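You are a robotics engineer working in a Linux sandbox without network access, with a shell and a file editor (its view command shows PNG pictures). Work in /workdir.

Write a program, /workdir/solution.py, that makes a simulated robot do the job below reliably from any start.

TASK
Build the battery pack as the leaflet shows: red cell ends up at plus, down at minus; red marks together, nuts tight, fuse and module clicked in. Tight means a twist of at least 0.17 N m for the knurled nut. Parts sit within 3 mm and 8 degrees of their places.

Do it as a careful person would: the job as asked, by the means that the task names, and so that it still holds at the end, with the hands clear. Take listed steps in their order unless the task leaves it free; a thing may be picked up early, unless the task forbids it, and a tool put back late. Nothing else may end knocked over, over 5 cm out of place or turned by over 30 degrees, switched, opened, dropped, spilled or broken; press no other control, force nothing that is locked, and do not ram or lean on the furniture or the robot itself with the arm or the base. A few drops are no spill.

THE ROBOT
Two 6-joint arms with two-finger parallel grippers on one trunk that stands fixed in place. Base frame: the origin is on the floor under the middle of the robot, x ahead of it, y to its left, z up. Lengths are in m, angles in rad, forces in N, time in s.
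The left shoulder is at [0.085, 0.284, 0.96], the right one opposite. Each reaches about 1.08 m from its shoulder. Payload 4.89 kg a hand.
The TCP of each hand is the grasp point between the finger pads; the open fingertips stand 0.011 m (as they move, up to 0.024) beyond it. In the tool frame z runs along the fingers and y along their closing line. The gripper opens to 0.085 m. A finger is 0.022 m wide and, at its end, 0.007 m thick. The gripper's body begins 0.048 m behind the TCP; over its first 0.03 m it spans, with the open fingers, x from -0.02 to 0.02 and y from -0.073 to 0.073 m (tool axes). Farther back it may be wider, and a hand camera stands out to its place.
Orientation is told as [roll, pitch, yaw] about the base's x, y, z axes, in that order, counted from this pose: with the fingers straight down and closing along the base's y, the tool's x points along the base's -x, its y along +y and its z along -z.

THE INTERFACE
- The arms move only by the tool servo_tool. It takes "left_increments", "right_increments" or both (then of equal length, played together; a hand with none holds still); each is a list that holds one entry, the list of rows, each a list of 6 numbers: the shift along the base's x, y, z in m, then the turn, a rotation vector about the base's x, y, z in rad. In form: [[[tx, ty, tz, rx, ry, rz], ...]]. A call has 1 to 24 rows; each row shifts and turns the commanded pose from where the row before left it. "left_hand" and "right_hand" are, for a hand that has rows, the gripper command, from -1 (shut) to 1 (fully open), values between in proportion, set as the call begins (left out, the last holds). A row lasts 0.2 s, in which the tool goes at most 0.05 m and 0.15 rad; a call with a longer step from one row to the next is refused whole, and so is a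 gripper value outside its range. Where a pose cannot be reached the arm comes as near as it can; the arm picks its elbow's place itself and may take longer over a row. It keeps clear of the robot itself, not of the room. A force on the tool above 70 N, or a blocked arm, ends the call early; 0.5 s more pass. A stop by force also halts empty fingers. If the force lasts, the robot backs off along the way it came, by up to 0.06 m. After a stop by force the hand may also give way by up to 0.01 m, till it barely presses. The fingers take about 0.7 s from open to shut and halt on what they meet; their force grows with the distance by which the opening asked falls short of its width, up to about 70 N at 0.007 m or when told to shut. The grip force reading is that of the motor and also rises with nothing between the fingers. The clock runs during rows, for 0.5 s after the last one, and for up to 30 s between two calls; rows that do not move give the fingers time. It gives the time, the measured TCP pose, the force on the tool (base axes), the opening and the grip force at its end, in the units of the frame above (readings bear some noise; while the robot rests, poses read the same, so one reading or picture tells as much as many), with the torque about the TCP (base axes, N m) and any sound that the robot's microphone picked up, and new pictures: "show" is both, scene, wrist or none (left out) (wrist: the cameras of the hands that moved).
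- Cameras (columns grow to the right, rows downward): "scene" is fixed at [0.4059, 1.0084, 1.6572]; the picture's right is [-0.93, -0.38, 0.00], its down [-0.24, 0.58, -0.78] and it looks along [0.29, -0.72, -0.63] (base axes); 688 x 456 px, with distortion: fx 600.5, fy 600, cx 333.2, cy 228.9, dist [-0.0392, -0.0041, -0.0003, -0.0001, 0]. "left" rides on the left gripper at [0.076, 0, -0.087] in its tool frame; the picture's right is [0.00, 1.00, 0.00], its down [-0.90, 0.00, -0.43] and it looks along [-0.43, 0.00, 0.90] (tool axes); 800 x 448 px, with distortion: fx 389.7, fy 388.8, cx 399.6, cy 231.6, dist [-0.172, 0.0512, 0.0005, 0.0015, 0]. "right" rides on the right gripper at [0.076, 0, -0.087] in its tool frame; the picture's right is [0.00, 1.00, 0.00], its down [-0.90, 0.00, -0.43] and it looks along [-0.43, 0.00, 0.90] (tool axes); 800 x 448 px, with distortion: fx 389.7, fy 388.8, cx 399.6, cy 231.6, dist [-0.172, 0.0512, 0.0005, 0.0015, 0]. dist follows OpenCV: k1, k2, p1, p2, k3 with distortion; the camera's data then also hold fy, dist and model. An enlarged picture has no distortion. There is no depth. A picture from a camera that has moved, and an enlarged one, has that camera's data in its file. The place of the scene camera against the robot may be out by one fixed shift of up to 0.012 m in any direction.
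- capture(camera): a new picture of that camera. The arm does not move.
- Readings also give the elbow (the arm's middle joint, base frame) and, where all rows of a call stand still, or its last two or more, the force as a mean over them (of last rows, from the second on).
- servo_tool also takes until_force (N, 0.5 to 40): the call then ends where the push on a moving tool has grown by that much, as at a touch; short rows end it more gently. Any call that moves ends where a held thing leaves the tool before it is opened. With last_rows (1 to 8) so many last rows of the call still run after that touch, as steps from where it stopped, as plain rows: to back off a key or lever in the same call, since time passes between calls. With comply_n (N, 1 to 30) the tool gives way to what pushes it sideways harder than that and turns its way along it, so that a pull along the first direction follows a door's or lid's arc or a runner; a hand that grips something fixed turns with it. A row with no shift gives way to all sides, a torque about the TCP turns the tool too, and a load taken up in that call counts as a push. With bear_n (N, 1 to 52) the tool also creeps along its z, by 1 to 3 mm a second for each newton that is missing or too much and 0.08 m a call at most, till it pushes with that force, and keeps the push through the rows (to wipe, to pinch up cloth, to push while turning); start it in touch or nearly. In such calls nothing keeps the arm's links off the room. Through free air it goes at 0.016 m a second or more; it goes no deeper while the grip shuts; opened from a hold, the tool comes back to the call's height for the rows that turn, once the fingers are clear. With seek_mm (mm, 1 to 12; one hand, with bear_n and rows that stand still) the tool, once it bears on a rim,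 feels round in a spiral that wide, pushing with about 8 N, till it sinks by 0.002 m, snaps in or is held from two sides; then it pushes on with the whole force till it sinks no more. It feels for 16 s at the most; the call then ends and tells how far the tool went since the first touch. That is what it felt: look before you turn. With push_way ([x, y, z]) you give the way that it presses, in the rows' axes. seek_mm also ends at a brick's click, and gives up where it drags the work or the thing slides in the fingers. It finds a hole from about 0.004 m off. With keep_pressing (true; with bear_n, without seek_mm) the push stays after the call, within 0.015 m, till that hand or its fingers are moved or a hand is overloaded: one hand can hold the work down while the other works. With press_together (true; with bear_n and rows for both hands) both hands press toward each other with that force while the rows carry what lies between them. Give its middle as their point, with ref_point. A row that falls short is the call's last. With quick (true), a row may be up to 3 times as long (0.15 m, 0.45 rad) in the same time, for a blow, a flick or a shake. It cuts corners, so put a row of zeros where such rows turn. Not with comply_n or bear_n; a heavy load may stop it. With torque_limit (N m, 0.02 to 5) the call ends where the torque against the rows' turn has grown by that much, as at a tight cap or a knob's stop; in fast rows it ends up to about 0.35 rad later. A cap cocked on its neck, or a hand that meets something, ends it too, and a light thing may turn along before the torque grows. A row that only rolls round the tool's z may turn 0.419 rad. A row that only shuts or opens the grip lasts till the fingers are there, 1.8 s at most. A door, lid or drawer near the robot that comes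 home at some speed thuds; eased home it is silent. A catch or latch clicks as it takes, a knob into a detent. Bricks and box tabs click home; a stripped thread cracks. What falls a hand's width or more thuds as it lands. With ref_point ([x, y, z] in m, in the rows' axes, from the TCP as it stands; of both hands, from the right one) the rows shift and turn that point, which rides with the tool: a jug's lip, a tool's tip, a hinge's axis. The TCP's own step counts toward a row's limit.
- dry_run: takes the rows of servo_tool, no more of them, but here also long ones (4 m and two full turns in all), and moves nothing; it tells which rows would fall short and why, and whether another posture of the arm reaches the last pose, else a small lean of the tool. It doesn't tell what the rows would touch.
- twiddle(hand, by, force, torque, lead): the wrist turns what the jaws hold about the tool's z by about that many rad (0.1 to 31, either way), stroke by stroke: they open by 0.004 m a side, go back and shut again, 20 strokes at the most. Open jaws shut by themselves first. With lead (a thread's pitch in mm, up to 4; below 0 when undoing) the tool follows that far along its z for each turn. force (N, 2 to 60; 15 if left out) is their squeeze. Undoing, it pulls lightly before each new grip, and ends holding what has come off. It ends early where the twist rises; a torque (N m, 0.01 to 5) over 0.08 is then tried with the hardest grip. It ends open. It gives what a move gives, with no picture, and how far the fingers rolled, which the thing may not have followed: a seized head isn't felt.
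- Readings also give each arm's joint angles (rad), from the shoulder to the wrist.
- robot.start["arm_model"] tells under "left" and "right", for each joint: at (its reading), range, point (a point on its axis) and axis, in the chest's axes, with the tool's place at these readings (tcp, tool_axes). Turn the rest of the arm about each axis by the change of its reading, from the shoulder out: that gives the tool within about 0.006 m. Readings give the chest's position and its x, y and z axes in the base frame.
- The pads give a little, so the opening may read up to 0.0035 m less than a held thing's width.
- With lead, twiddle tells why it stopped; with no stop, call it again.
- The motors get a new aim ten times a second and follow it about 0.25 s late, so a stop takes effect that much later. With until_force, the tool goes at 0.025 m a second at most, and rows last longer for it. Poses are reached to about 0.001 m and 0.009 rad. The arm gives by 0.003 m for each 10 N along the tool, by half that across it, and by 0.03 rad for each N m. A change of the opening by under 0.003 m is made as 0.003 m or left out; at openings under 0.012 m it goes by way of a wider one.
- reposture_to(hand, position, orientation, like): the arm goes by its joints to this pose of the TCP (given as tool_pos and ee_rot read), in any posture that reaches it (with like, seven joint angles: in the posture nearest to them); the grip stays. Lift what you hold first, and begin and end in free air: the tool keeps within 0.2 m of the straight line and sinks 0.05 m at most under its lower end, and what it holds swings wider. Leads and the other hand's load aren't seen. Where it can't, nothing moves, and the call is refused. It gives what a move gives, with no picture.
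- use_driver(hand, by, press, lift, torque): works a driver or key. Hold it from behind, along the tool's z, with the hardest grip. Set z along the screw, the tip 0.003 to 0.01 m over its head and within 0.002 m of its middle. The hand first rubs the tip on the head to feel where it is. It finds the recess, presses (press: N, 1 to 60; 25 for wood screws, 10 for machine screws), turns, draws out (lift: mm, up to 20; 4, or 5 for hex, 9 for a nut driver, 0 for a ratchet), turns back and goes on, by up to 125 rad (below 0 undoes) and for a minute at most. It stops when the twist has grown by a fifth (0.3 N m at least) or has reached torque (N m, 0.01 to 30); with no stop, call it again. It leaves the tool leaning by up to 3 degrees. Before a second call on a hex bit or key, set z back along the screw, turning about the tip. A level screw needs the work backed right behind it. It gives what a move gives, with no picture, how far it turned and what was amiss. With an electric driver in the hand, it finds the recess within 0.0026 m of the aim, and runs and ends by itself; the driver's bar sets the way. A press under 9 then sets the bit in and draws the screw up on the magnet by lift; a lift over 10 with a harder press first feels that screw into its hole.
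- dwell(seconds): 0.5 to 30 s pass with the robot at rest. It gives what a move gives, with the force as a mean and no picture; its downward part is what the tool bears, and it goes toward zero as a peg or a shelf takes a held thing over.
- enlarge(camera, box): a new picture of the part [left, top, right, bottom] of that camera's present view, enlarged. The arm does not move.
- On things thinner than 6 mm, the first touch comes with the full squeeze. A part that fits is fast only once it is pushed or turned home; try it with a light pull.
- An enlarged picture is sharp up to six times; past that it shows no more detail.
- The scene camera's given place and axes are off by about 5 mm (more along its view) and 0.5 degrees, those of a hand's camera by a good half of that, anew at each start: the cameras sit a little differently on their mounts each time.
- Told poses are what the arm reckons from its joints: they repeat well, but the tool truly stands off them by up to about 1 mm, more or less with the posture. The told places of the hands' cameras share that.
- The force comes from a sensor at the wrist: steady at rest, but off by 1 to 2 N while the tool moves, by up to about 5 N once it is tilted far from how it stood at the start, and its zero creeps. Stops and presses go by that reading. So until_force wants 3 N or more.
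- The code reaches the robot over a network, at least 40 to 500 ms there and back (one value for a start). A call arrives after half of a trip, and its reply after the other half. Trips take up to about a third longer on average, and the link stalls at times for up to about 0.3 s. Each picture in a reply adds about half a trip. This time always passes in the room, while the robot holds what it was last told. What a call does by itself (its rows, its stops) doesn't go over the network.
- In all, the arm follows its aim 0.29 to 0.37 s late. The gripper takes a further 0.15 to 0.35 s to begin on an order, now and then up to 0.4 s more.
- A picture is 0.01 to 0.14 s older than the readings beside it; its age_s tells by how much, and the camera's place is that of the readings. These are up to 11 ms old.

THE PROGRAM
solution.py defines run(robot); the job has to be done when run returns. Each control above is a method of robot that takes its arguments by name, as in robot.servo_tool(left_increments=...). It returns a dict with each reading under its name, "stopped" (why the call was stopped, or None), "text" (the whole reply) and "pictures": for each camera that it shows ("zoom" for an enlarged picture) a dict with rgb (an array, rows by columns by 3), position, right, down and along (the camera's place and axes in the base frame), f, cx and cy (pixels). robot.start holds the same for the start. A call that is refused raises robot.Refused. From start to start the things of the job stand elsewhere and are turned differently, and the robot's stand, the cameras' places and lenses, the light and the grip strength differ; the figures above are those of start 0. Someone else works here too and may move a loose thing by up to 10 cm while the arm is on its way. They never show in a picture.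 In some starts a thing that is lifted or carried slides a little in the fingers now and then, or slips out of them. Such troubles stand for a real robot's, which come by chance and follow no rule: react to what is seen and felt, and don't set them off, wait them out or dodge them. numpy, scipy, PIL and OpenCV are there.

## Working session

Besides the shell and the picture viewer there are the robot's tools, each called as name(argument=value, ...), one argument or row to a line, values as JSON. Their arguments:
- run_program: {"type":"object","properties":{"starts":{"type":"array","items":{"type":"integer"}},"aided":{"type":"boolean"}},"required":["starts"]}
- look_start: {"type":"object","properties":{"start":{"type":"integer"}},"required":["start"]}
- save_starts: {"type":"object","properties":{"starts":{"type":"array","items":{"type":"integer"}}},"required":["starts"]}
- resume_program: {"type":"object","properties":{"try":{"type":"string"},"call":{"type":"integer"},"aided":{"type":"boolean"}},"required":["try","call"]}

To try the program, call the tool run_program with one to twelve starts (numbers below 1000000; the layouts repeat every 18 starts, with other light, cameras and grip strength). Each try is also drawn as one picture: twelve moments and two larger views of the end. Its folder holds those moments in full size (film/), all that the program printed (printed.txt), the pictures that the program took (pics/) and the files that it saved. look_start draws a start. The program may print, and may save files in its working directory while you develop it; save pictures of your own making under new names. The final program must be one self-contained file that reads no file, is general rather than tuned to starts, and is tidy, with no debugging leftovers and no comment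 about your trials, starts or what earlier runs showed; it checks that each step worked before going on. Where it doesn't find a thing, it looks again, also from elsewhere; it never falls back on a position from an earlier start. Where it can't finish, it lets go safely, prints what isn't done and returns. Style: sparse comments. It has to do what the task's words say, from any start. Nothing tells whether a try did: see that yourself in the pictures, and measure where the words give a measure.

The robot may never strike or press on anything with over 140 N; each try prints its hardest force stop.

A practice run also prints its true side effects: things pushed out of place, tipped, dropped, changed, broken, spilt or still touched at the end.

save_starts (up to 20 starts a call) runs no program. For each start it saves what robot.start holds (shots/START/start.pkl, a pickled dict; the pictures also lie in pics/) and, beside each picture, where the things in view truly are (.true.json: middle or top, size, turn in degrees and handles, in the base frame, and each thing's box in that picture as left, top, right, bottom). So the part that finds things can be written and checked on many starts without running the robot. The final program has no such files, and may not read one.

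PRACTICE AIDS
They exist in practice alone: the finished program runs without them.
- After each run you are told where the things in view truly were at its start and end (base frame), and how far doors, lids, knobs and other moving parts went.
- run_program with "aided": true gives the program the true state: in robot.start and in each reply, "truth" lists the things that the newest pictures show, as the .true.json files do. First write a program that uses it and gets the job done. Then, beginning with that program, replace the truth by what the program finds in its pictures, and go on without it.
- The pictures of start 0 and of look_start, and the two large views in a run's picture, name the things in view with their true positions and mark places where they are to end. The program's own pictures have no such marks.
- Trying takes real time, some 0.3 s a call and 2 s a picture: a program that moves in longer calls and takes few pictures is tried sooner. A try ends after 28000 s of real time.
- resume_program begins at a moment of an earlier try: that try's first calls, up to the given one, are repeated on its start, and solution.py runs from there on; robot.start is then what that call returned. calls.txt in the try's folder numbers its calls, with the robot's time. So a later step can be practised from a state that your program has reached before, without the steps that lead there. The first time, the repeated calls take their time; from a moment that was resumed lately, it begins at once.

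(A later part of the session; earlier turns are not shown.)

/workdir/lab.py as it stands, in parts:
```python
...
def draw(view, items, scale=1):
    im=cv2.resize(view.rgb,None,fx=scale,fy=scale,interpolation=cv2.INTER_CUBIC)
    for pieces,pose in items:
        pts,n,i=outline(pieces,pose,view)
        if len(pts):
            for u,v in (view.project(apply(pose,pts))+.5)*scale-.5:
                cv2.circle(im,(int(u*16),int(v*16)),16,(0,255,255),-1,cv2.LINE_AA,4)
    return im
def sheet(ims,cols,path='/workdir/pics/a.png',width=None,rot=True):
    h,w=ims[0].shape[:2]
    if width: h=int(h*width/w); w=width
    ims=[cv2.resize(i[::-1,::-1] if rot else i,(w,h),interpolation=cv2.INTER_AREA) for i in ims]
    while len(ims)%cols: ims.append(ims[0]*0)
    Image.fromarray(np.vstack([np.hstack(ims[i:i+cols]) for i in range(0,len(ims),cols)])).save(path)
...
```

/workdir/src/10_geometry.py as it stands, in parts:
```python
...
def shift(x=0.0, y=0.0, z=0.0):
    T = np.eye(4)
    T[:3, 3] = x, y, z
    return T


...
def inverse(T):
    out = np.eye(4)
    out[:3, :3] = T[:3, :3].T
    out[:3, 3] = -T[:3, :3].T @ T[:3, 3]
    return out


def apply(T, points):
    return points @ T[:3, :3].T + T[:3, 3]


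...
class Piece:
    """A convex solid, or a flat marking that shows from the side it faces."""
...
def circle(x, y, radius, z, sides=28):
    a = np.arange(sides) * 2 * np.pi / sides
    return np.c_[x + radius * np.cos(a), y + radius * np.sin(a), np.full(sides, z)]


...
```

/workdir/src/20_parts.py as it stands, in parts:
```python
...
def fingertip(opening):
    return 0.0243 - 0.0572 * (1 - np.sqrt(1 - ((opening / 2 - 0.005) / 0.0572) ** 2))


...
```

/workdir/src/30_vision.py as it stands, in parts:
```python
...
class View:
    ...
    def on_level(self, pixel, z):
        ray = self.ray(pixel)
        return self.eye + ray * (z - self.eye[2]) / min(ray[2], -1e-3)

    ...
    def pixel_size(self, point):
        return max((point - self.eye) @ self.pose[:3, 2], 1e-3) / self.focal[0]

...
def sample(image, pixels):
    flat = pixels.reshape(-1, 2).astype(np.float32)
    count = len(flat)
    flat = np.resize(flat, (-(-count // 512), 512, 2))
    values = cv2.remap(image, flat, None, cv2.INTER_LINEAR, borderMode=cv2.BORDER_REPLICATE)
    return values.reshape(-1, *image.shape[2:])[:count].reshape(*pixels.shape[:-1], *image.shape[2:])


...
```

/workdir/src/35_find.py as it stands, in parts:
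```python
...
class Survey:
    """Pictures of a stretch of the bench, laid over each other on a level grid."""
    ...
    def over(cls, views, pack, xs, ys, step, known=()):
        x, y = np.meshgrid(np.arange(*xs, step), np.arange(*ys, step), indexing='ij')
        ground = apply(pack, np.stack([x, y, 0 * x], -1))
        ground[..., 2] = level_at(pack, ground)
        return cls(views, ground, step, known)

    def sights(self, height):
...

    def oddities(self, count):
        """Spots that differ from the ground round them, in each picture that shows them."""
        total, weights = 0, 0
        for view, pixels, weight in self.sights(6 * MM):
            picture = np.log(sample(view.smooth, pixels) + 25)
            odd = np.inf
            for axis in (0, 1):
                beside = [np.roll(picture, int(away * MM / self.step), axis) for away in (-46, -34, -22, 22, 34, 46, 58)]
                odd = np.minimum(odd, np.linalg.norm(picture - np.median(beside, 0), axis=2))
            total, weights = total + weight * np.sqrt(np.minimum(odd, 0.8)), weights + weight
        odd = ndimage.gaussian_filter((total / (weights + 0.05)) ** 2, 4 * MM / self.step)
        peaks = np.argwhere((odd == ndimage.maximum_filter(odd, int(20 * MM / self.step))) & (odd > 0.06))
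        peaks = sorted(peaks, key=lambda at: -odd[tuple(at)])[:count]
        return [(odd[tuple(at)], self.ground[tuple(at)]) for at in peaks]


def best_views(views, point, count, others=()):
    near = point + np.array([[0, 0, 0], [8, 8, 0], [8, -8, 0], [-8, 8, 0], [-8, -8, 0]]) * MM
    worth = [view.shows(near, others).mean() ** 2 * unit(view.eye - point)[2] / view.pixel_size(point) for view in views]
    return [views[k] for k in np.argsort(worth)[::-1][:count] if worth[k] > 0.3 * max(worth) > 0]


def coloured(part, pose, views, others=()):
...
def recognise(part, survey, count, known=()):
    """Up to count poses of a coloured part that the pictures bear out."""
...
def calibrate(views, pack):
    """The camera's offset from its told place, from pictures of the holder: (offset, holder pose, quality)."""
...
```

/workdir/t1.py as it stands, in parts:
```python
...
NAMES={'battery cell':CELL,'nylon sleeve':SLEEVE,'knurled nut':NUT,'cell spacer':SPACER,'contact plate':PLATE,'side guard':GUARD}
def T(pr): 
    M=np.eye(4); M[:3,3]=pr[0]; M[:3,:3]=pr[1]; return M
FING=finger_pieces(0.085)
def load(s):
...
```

View /workdir/pics/a.png

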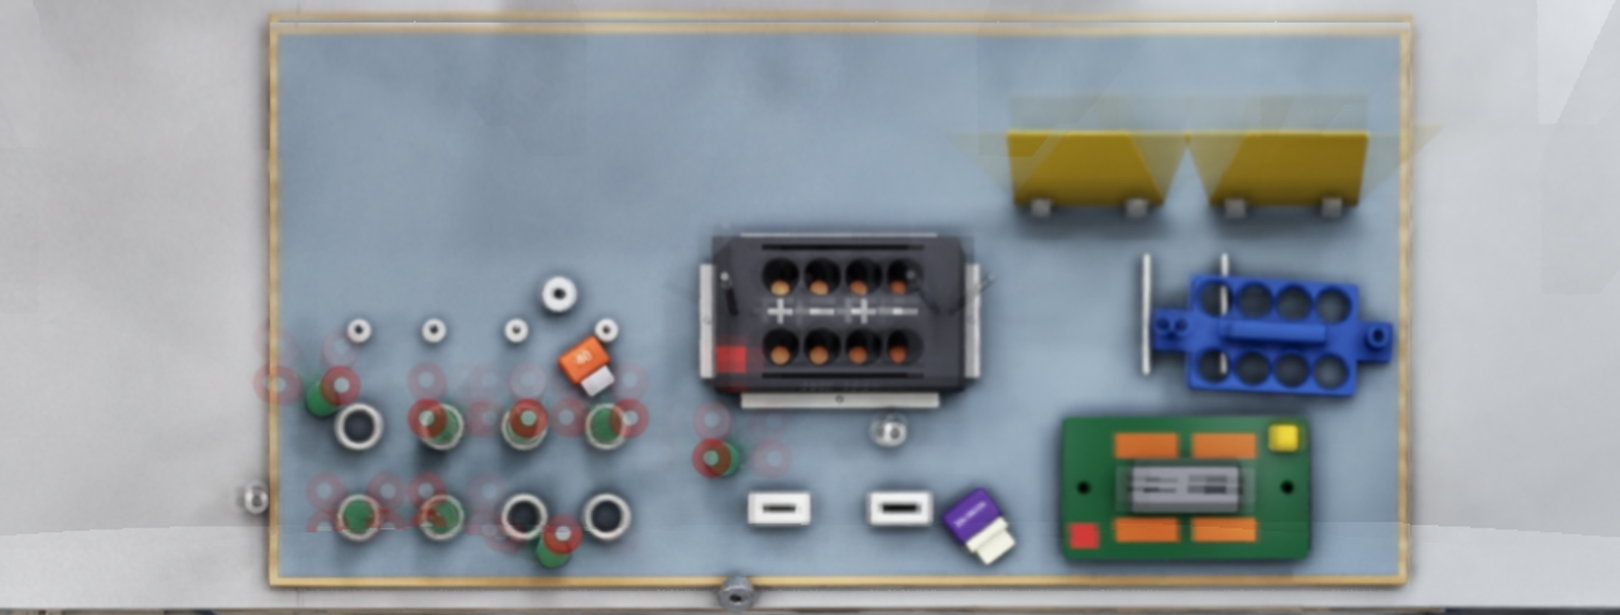

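```bash
cd /workdir; cat > t3.py <<'E'
from t1 import *
import os
def prepared(s):
    o=load(s); pack=o['pack']
    fn=f'/tmp/known{s}.pkl'
    parts={p.name:p for p in (PLATE,SPACER,GUARD,CELL,FUSE,MODULE)}
    if not os.path.exists(fn):
        known=[(HOLDER.pieces,pack)]; L=[]
        S=Survey.over(o['views'],pack,np.array(BENCH[0])*MM,np.array(BENCH[1])*MM,2*MM)
        for part,n in ((PLATE,1),(SPACER,1),(GUARD,2),(CELL,8),(FUSE,1),(MODULE,1)):
            r=recognise(part,S,n,known); known+=[(part.pieces,p) for w,p in r]; L+=[(part.name,p) for w,p in r]
        pickle.dump(L,open(fn,'wb'))
    o['known']=[(HOLDER.pieces,pack)]+[(parts[n].pieces,p) for n,p in pickle.load(open(fn,'rb'))]
    return o
if __name__=='__main__':
  ims=[]
  for s in map(int,sys.argv[1:]):
    o=prepared(s); pack=o['pack']
    S=Survey.over(o['views'],pack,np.array(BENCH[0])*MM,np.array(BENCH[1])*MM,2*MM,o['known']+[(FITTINGS.pieces,pack)])
    tot=0;w=0
    for view,px,wt in S.sights(6*MM):
        tot=tot+sample(view.smooth,px)*wt[...,None]; w=w+wt
    im=(tot/(w[...,None]+1e-6)).astype(np.uint8)
    im=cv2.resize(im,None,fx=2,fy=2,interpolation=cv2.INTER_CUBIC)
    def px(g):
        l=apply(inverse(pack),g)/MM; return int(l[1]-BENCH[1][0]),int(l[0]-BENCH[0][0])
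    for k,(wv,g) in enumerate(S.oddities(9)): cv2.circle(im,px(g),16,(255,0,0) if k<4 else (255,160,0),1)
    for t in o['truth']:
        if NAMES.get(t['name']) in (NUT,SLEEVE): cv2.circle(im,px(np.array(t['centre'])),20,(0,255,0),1)
    ims.append(im)
  sheet(ims,1)
E
python3 t3.py 0 8 12
```

```text
0 left cal [ 1.3885  2.0724 -4.8416 -2.3702  3.077   3.9606] H [-0.6504 -0.7445  0.2083  1.3576  0.2609 -1.3641] 0.91
0 right cal [ 2.8313 -2.4059  0.5411 -4.4997  0.6255 -1.6727] H [ 0.4656 -1.6765 -2.4711  0.4095  4.1036 -5.56  ] 0.87
8 left cal [ 0.159  -0.882  -1.2754 -5.3171  0.5792 -8.4448] H [ 0.2916 -1.1218  0.5154 -0.5037 -3.0289 -3.0065] 0.91
8 right cal [ 2.2746 -1.2163 -4.0405 -1.9015  0.9944 -3.3223] H [ 1.2935  0.5765  0.1827  3.2163 -4.025   1.8815] 0.9
12 left cal [ 2.3661 -0.5911  0.478  -3.3509  2.6362  3.6799] H [ 0.7481  0.2048 -0.3022  2.9722  2.0241 -0.6342] 0.87
12 right cal [ 3.0614  1.5953 -2.8495  0.523   0.338  -6.6849] H [ 0.0656  1.1404  0.4528  1.3693 -1.2766  0.8815] 0.83
```

View /workdir/pics/a.png

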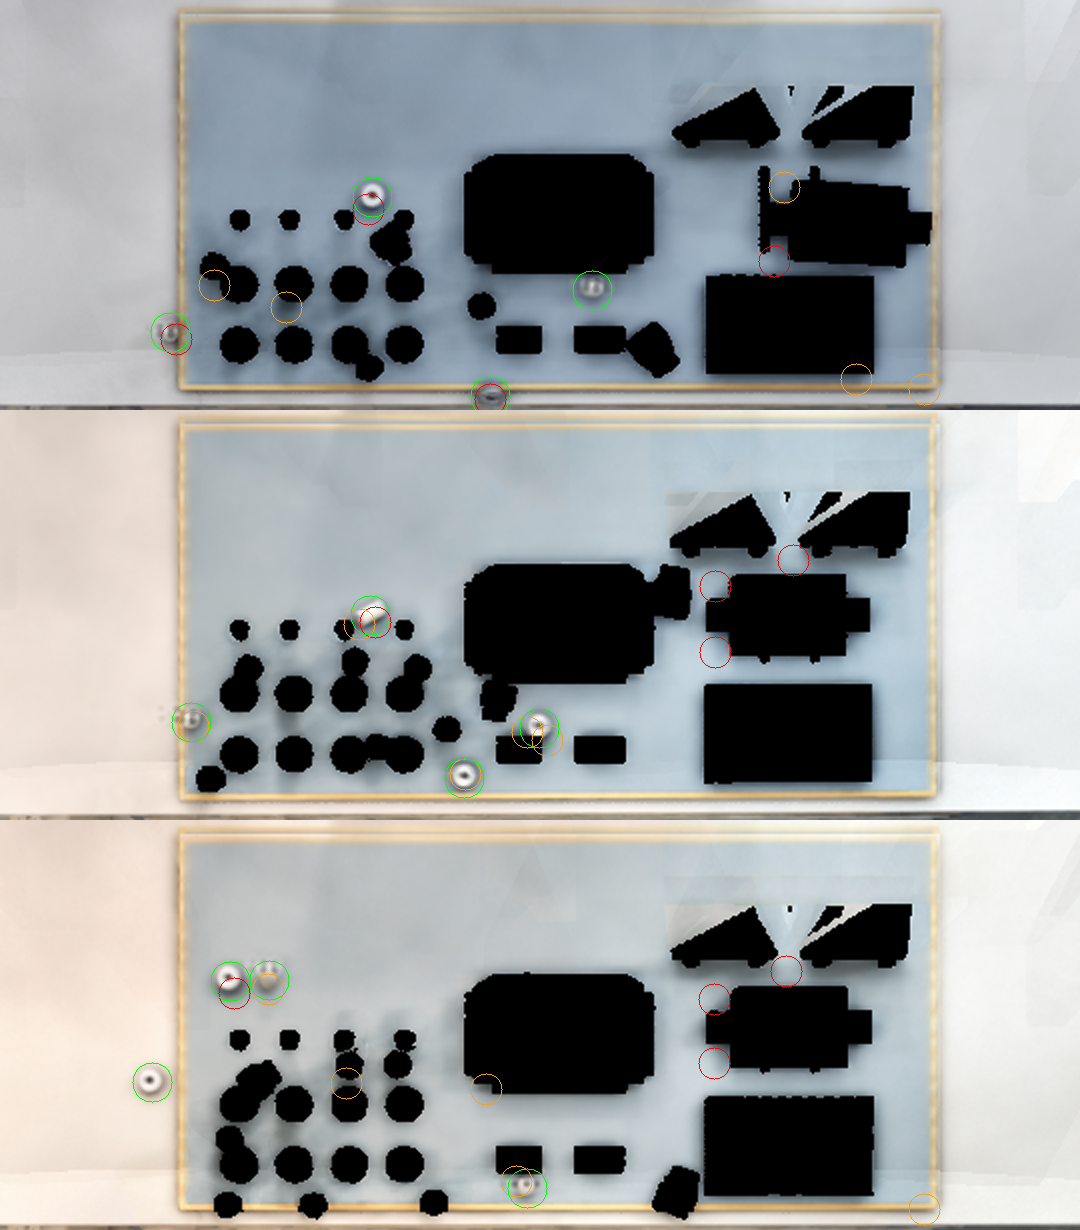

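```bash
cd /workdir; python3 - <<'E'
import re
s=open('src/35_find.py').read()
a=s.index('    def oddities'); b=s.index('def best_views')
s=s[:a]+'''    def oddities(self, count):
        """Spots with sharp, curved edges that no known thing accounts for, in each picture that shows them."""
        energy = []
        for view, free in zip(self.views, self.free):
            picture = np.log(view.smooth + 60)
            sharp = picture - cv2.GaussianBlur(picture, (0, 0), 3)
            du, dv = (np.clip(cv2.Sobel(sharp, -1, *order) / 8, -0.04, 0.04) * free[..., None] for order in ((1, 0), (0, 1)))
            width = 5 * MM / view.pixel_size(view.on_level(view.middle, self.ground[0, 0, 2]))
            uu, uv, vv = (cv2.GaussianBlur((a * b).mean(2), (0, 0), width) for a, b in ((du, du), (du, dv), (dv, dv)))
            energy.append(np.maximum((uu + vv) / 2 - np.hypot((uu - vv) / 2, uv), 0) ** 0.25)
        odd = 0
        for height in (8 * MM, 20 * MM):
            sights = self.sights(height)
            total = sum(sample(e, at) * weight for e, (_, at, weight) in zip(energy, sights))
            odd = np.maximum(odd, 100 * (total / (sum(weight for _, _, weight in sights) + 0.1)) ** 2)
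        odd = ndimage.gaussian_filter(odd, 3 * MM / self.step)
        peaks = np.argwhere((odd == ndimage.maximum_filter(odd, int(20 * MM / self.step))) & (odd > 0.1))
        peaks = sorted(peaks, key=lambda at: -odd[tuple(at)])[:count]
        return [(odd[tuple(at)], self.ground[tuple(at)]) for at in peaks]


'''+s[b:]
open('src/35_find.py','w').write(s)
E
cat > t4.py <<'E'
from t3 import *
import t1
for s in map(int,sys.argv[1:]):
    o=prepared(s); pack=o['pack']; t=time.time()
    known=o['known']+[(FITTINGS.pieces,pack)]
    S=Survey.over(o['views'],pack,np.array(BENCH[0])*MM,np.array(BENCH[1])*MM,2*MM,known)
    tr=[t for t in o['truth'] if NAMES.get(t['name']) in (NUT,SLEEVE)]
    od=S.oddities(9)
    print('   odd',' '.join(f'{w:.2f}/{min(np.linalg.norm((x["centre"]-g)[:2]) for x in tr)*1000:.0f}' for w,g in od),'time',round(time.time()-t,1))
E
python3 t4.py 0 2 3 5 6 8 12 13 16 17 | grep -v cal
```

```text
   odd 2.52/1 2.52/2 2.22/2 2.09/4 1.37/72 1.32/160 1.23/57 1.19/97 1.04/88 time 0.8
   odd 2.34/2 2.33/2 2.26/6 2.18/2 1.45/209 1.32/269 1.21/131 1.18/204 1.15/286 time 0.8
   odd 2.41/3 2.35/1 2.32/1 1.98/2 1.75/121 1.57/110 1.37/294 1.29/279 1.28/231 time 0.7
   odd 2.23/2 2.16/1 2.16/5 1.98/3 1.23/156 1.07/324 1.05/224 1.01/244 1.00/354 time 0.7
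   odd 2.39/1 2.25/3 2.19/1 1.86/3 1.41/192 1.35/256 1.22/322 1.22/346 1.09/245 time 0.7
   odd 2.38/3 2.24/2 2.21/3 1.82/11 1.61/13 1.17/213 1.14/188 1.13/124 1.10/115 time 0.7
   odd 2.20/3 2.20/3 2.15/1 2.06/2 1.23/152 1.21/191 1.17/145 1.03/210 1.00/149 time 0.7
   odd 2.40/2 2.04/2 2.02/1 1.94/15 1.36/283 1.23/107 1.18/196 1.14/172 1.13/115 time 0.8
   odd 2.36/1 2.24/1 2.19/2 1.81/4 1.66/126 1.17/200 1.13/253 1.07/187 1.04/271 time 0.7
   odd 2.44/2 2.39/4 2.30/2 1.98/3 1.27/182 1.15/210 1.09/555 1.07/88 1.06/101 time 0.8
```

```bash
cd /workdir; cat > t5.py <<'E'
from t1 import *
ims=[]
for s in (0,8):
    o=pickle.load(open(f'runs/006_start{s}/out.pkl','rb'))
    h,p,pr=o['survey'][0]
    v=View(p); w=42.6; tip=fingertip(.0852)/MM
    pads=[box((-11,11),sorted((k*w,k*(w+7))),(tip-37.5,tip),'any') for k in (1,-1)]
    im=draw(v,[(pads,T(pr))],3)
    ims.append(im[3*260:,3*130:3*670])
sheet(ims,1,rot=False)
E
python3 t5.py
```

```text
(no output)
```

View /workdir/pics/a.png

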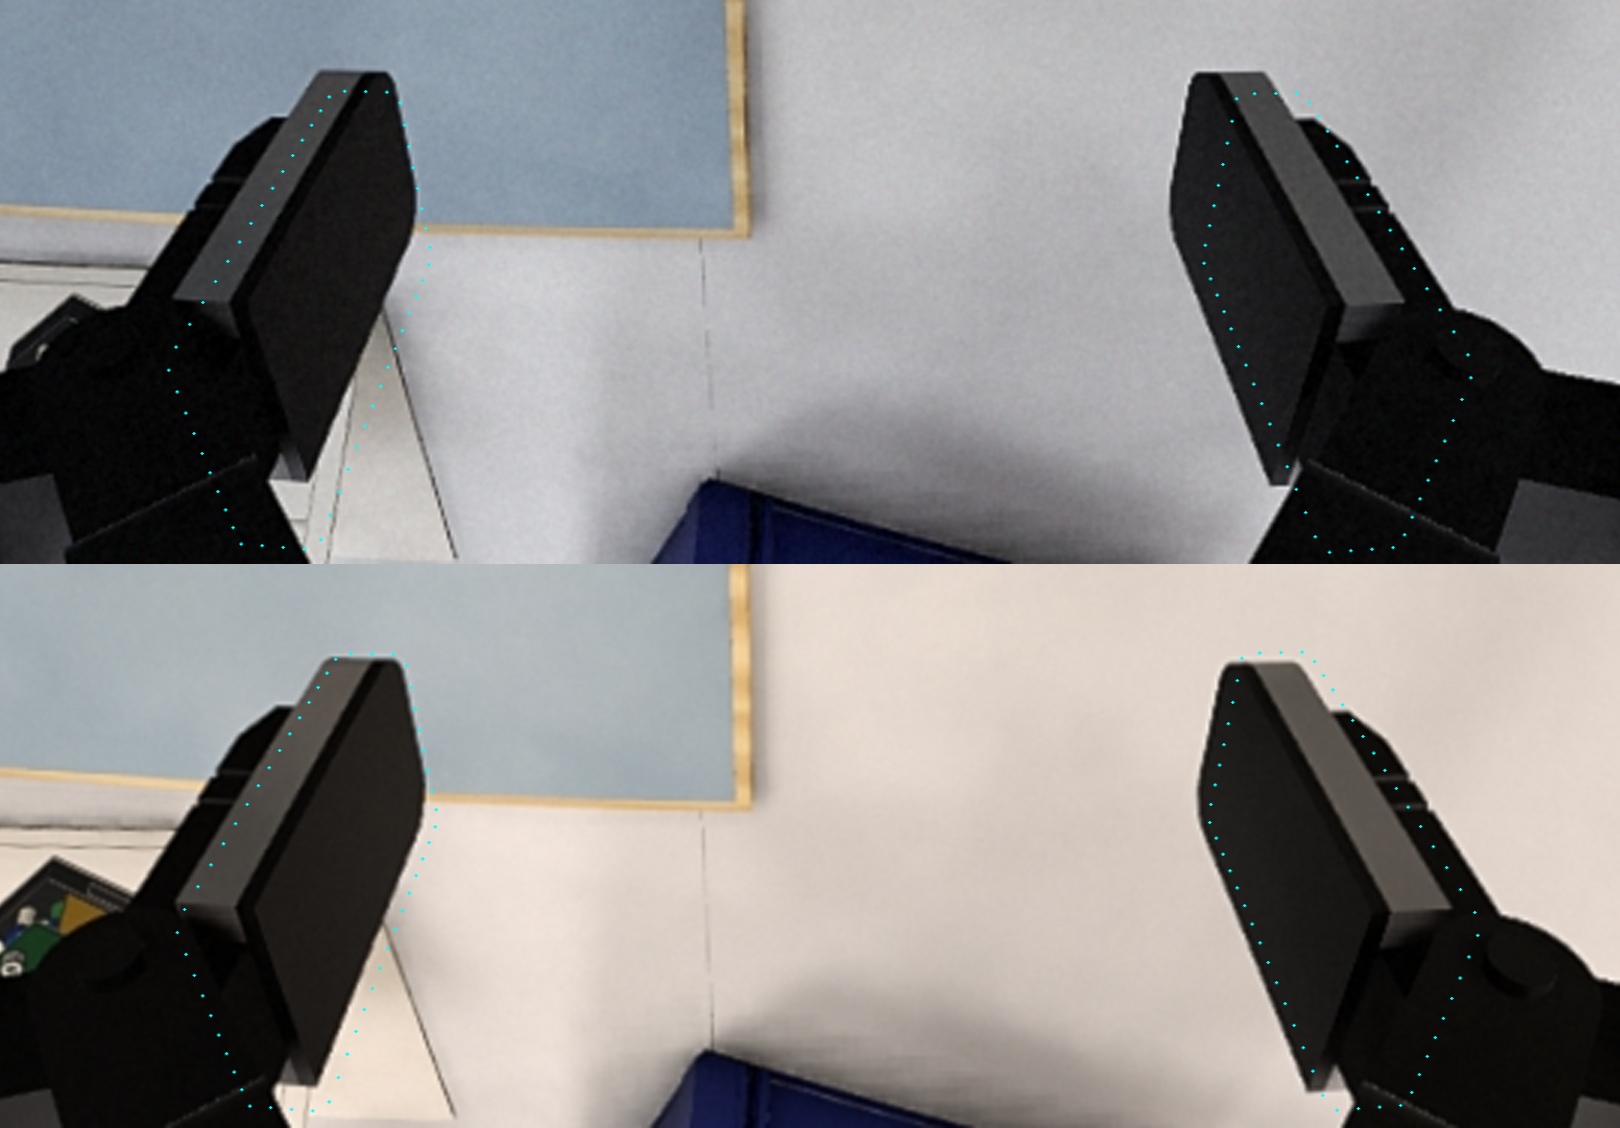

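```bash
cd /workdir; cat > t5.py <<'E'
from t1 import *
import os
def pads(w,hx=11,ln=37.5,th=7):
    tip=fingertip(w)/MM; h=w/MM/2
    return [Piece([(x,k*h,z) for x in (-hx,hx) for z in (tip-ln,tip)],'any',-k*Y) for k in (1,-1)]+[Piece([(hx,k*y,z) for y in (h,h+th) for z in (tip-ln,tip)],'any',X) for k in (1,-1)]
if __name__=='__main__':
  ims=[]
  fn='/tmp/cal.pkl'
  if not os.path.exists(fn):
    C={}
    for s in (0,2,3,5,6,8,12,13,16,17):
        o=pickle.load(open(f'runs/006_start{s}/out.pkl','rb'))
        for h in HANDS:
            vs=[View(p,blockers=[(FING,T(pr))]) for hh,p,pr in o['cal'] if hh==h]
            C[s,h]=calibrate(vs,shift(*o['H']))
    pickle.dump(C,open(fn,'wb'))
  C=pickle.load(open(fn,'rb')); R=[]
  for s in (0,2,3,5,6,8,12,13,16,17):
    o=pickle.load(open(f'runs/006_start{s}/out.pkl','rb'))
    for h in HANDS:
        out=[]
        for hh,p,pr in [e for e in o['survey'] if e[0]==h][:3]:
            v=View(p,C[s,h][0]); P=T(pr)
            pose,q=fit(pads(.0852),P,[v],(3,3,3,.01,.01,.01),3*MM)
            out.append(np.r_[(inverse(P)@pose)[:3,3]*1000,q])
        print(s,h,np.array(out).round(2).ravel(),'Hz',round((C[s,h][1][2,3]-.778)*1000,2)); R.append(out[0])
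        if s in (0,) : ims.append(draw(v,[(pads(.0852),pose)],3)[3*260:,3*130:3*670])
  print(np.mean(R,0),np.std(R,0))
  sheet(ims,1,rot=False)
E
python3 t5.py
```

```text
0 left [ 1.99 -0.39 -0.28  0.59  2.02 -0.76 -0.06  0.58  0.93 -0.75  0.95  0.73] Hz 0.21
0 right [ 2.08 -0.5   0.7   0.45  2.18 -0.81  0.7   0.5   1.65 -0.81  0.71  0.43] Hz -2.47
2 left [ 0.53 -0.13  0.6   0.78  0.64 -0.48  0.7   0.76  0.39 -0.15  0.6   0.76] Hz 0.83
2 right [ 1.81 -0.71 -0.49  0.48  0.56  0.12  0.31  0.62  1.53 -0.44 -0.66  0.5 ] Hz -0.71
3 left [1.94 0.32 0.13 0.44 1.86 0.25 0.39 0.45 2.23 0.24 0.13 0.5 ] Hz -0.96
3 right [1.37 0.19 0.39 0.59 1.02 0.16 0.62 0.56 1.16 0.23 0.17 0.6 ] Hz -1.23
5 left [ 1.42  0.09  0.22  0.5   0.54 -0.18 -0.43  0.54  0.95  0.48  0.33  0.52] Hz 1.26
5 right [ 1.19  0.24 -0.22  0.44  1.41  0.45 -0.39  0.45  1.81  0.65 -0.47  0.58] Hz -0.12
6 left [ 1.02 -0.07  0.31  0.74  0.9   0.03  0.59  0.74  1.12  0.17  0.73  0.76] Hz 0.61
6 right [ 2.46 -0.47 -0.08  0.48  0.04 -0.5   0.51  0.62  1.34 -0.1  -0.53  0.5 ] Hz 0.39
8 left [ 1.14 -0.7   0.68  0.76  0.9  -0.67  1.01  0.73  0.89 -0.57  0.67  0.75] Hz 0.52
8 right [ 1.67 -0.44 -0.92  0.48  1.59 -0.34 -0.75  0.51  1.77 -0.24  0.84  0.5 ] Hz 0.18
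12 left [ 1.62  0.15 -0.97  0.45  1.31 -0.03  0.94  0.5   1.23  0.36 -0.89  0.5 ] Hz -0.3
12 right [ 1.8   0.87 -0.22  0.54  1.11  0.68 -0.4   0.58  1.22  0.59 -0.2   0.56] Hz 0.45
13 left [ 0.87 -0.39  0.94  0.8   0.95 -0.18  1.13  0.83  1.17 -0.03  1.1   0.8 ] Hz -1.21
13 right [ 1.73 -0.81  0.38  0.49  1.61 -0.57  0.66  0.54  2.13 -1.15  0.32  0.44] Hz -0.96
16 left [ 0.69  0.58  0.41  0.73  1.18  0.18 -0.51  0.44  1.55  0.15 -0.39  0.5 ] Hz 0.22
16 right [1.23 0.1  0.51 0.68 1.29 0.12 0.82 0.7  1.03 0.4  0.57 0.72] Hz 0.2
17 left [ 0.86 -0.27 -0.91  0.55  0.66 -0.14 -1.05  0.58  0.72  0.34 -0.72  0.53] Hz 1.01
17 right [ 1.33  0.05 -0.81  0.48  1.46  0.03 -0.68  0.53  1.53  0.23 -0.7   0.46] Hz -0.09
[ 1.4374 -0.115   0.0176  0.5731] [0.4932 0.4355 0.5824 0.1243]
```

View /workdir/pics/a.png

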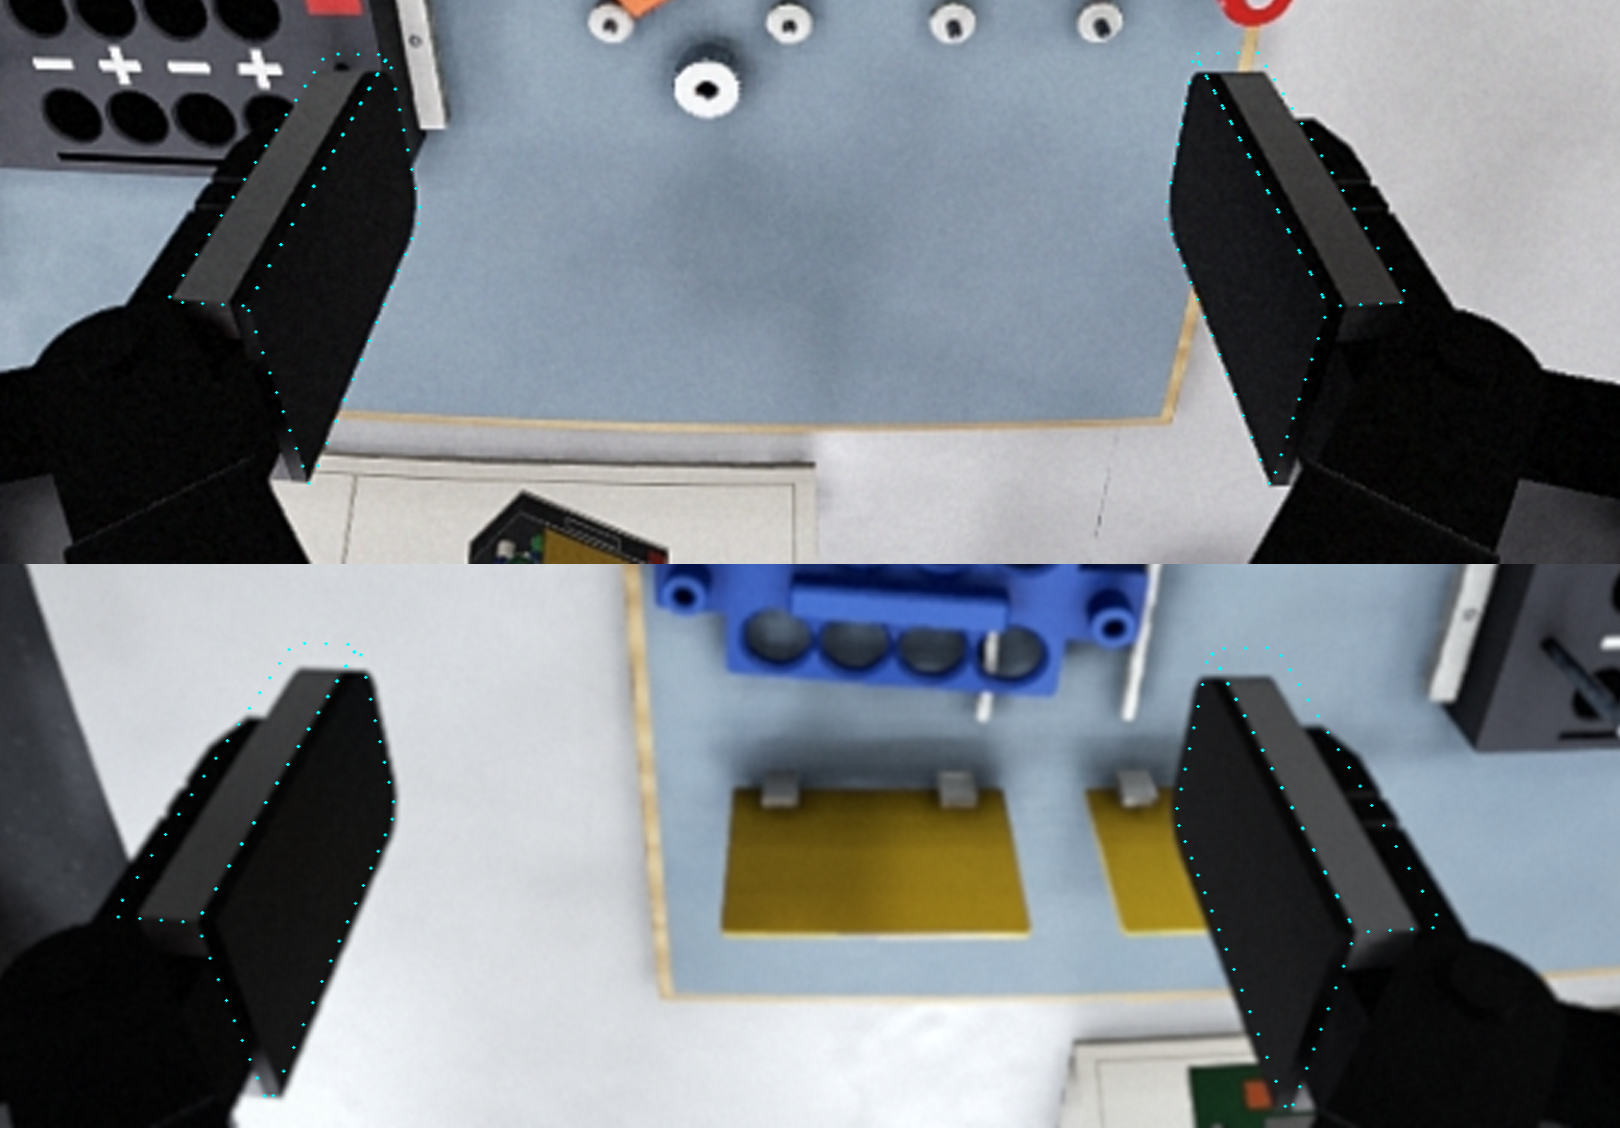

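```bash
cd /workdir
python3 - <<'E'
import pickle,numpy as np,json,glob
np.set_printoptions(precision=4,suppress=True,linewidth=200)
o=pickle.load(open('runs/005_start1/out.pkl','rb'))
h,p,pr=o['nut'][0]
print({k:v for k,v in p.items() if k!='rgb'},p['rgb'].shape); print(pr[1].T@np.array(p['along']),pr[1].T@np.array(p['right']))
for s in range(18):
    st=pickle.load(open(f'shots/{s}/start.pkl','rb'))
    tr=[]
    for f in glob.glob(f'shots/{s}/pics/*.true.json'):
        j=json.load(open(f)); tr+= j if isinstance(j,list) else j.get('things',[])
    g=max((t['centre'] for t in tr if t['name']=='side guard'),key=lambda c:c[1])
    print(s,np.round([g[0]-.081,g[1]+.165],3),st['left_tool_pos'],st['right_tool_pos'],st['chest position'],st['left_ee_rot'],st['right_ee_rot'])
print(st.keys())
E
```

```text
{'position': array([0.5561, 0.2661, 0.9736]), 'right': array([ 0.0016,  1.    , -0.0031]), 'down': array([ 0.9034, -0.0001,  0.4288]), 'along': array([ 0.4288, -0.0035, -0.9034]), 'f': 1035.9, 'cx': 401.3, 'cy': 449.4, 'age_s': 0.031} (448, 800, 3)
[-0.4324  0.001   0.9017] [ 0.0004  1.     -0.0009]
0 [0.83 0.02] [0.4733, 0.3595, 1.0051] [0.6196, -0.0843, 1.0285] [-0.0001, -0.0, 0.96] [0.0, 0.0, 0.0] [0.0, 0.002, 0.0]
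1 [ 0.78 -0.03] [0.5537, 0.4017, 1.049] [0.5347, -0.1699, 1.0675] [0.0001, -0.0001, 0.96] [0.0, 0.0, 0.0] [0.0, 0.0, -0.002]
2 [ 0.78 -0.13] [0.6387, 0.2333, 0.9973] [0.5632, -0.2463, 1.0759] [0.0002, -0.0, 0.9597] [0.0, -0.002, 0.005] [0.0, 0.0, 0.0]
3 [0.83 0.07] [0.5406, 0.4143, 1.0709] [0.6189, -0.1629, 1.0517] [0.0, -0.0001, 0.96] [0.0, 0.002, 0.0] [0.002, 0.0, -0.003]
4 [0.78 0.02] [0.5185, 0.3157, 1.0006] [0.6302, -0.1737, 0.9991] [-0.0, -0.0001, 0.96] [0.0, 0.0, 0.002] [0.0, 0.0, 0.002]
5 [ 0.78 -0.03] [0.6694, 0.3183, 0.9964] [0.5425, -0.1407, 1.0842] [0.0001, -0.0001, 0.9601] [0.0, -0.002, 0.0] [0.0, 0.0, 0.0]
6 [0.83 0.07] [0.5175, 0.4978, 1.0012] [0.554, -0.087, 1.0863] [-0.0, 0.0, 0.9601] [0.0, -0.002, 0.0] [0.002, 0.0, 0.0]
7 [0.83 0.02] [0.5465, 0.3788, 1.0025] [0.6211, -0.1362, 1.0695] [0.0001, -0.0, 0.96] [0.002, 0.002, -0.005] [0.0, 0.0, 0.0]
8 [ 0.78 -0.03] [0.5267, 0.3731, 1.0569] [0.5394, -0.1514, 1.0124] [0.0001, 0.0, 0.9598] [0.003, -0.002, -0.005] [0.002, -0.002, 0.002]
9 [ 0.78 -0.03] [0.5506, 0.2961, 1.086] [0.5477, -0.1182, 1.009] [-0.0, -0.0, 0.96] [0.0, 0.0, 0.0] [0.0, 0.0, 0.0]
10 [ 0.78 -0.03] [0.5235, 0.3035, 1.004] [0.5324, -0.175, 1.0362] [0.0001, 0.0002, 0.9599] [-0.002, -0.002, 0.0] [0.0, 0.0, 0.0]
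11 [ 0.78 -0.03] [0.5621, 0.4217, 1.0758] [0.5427, -0.1378, 1.0971] [0.0, 0.0001, 0.96] [0.0, 0.0, 0.0] [0.002, 0.002, 0.0]
12 [ 0.78 -0.03] [0.5809, 0.4044, 1.0547] [0.6033, -0.1087, 1.0612] [-0.0002, 0.0003, 0.96] [-0.002, 0.0, 0.0] [0.0, 0.0, -0.002]
13 [0.83 0.07] [0.5603, 0.4283, 1.033] [0.5542, -0.0848, 1.0326] [-0.0001, -0.0001, 0.9602] [0.0, 0.002, 0.002] [0.0, 0.0, 0.0]
14 [0.88 0.07] [0.5593, 0.4115, 1.0626] [0.5593, -0.0338, 1.0182] [-0.0, -0.0002, 0.96] [0.0, 0.0, 0.0] [0.0, -0.002, 0.0]
15 [0.83 0.07] [0.596, 0.449, 1.073] [0.5506, -0.1048, 1.0146] [-0.0001, -0.0002, 0.96] [0.0, 0.0, 0.0] [0.0, 0.0, 0.0]
16 [0.88 0.07] [0.5193, 0.326, 1.085] [0.5535, -0.0896, 1.0675] [0.0001, -0.0001, 0.96] [0.0, 0.0, 0.0] [0.0, 0.0, 0.0]
17 [ 0.78 -0.08] [0.5475, 0.2739, 1.0295] [0.5308, -0.1786, 1.0584] [0.0001, 0.0001, 0.9599] [0.0, 0.0, 0.0] [0.0, 0.0, 0.0]
dict_keys(['stopped', 'text', 't', 'left_tool_pos', 'left_ee_rot', 'left_force', 'left_torque', 'left_gripper_width', 'left_grasp_force', 'left_joint angles', 'left_elbow', 'right_tool_pos', 'right_ee_rot', 'right_force', 'right_torque', 'right_gripper_width', 'right_grasp_force', 'right_joint angles', 'right_elbow', 'chest position', 'chest axes', 'pictures', 'arm_model'])
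```

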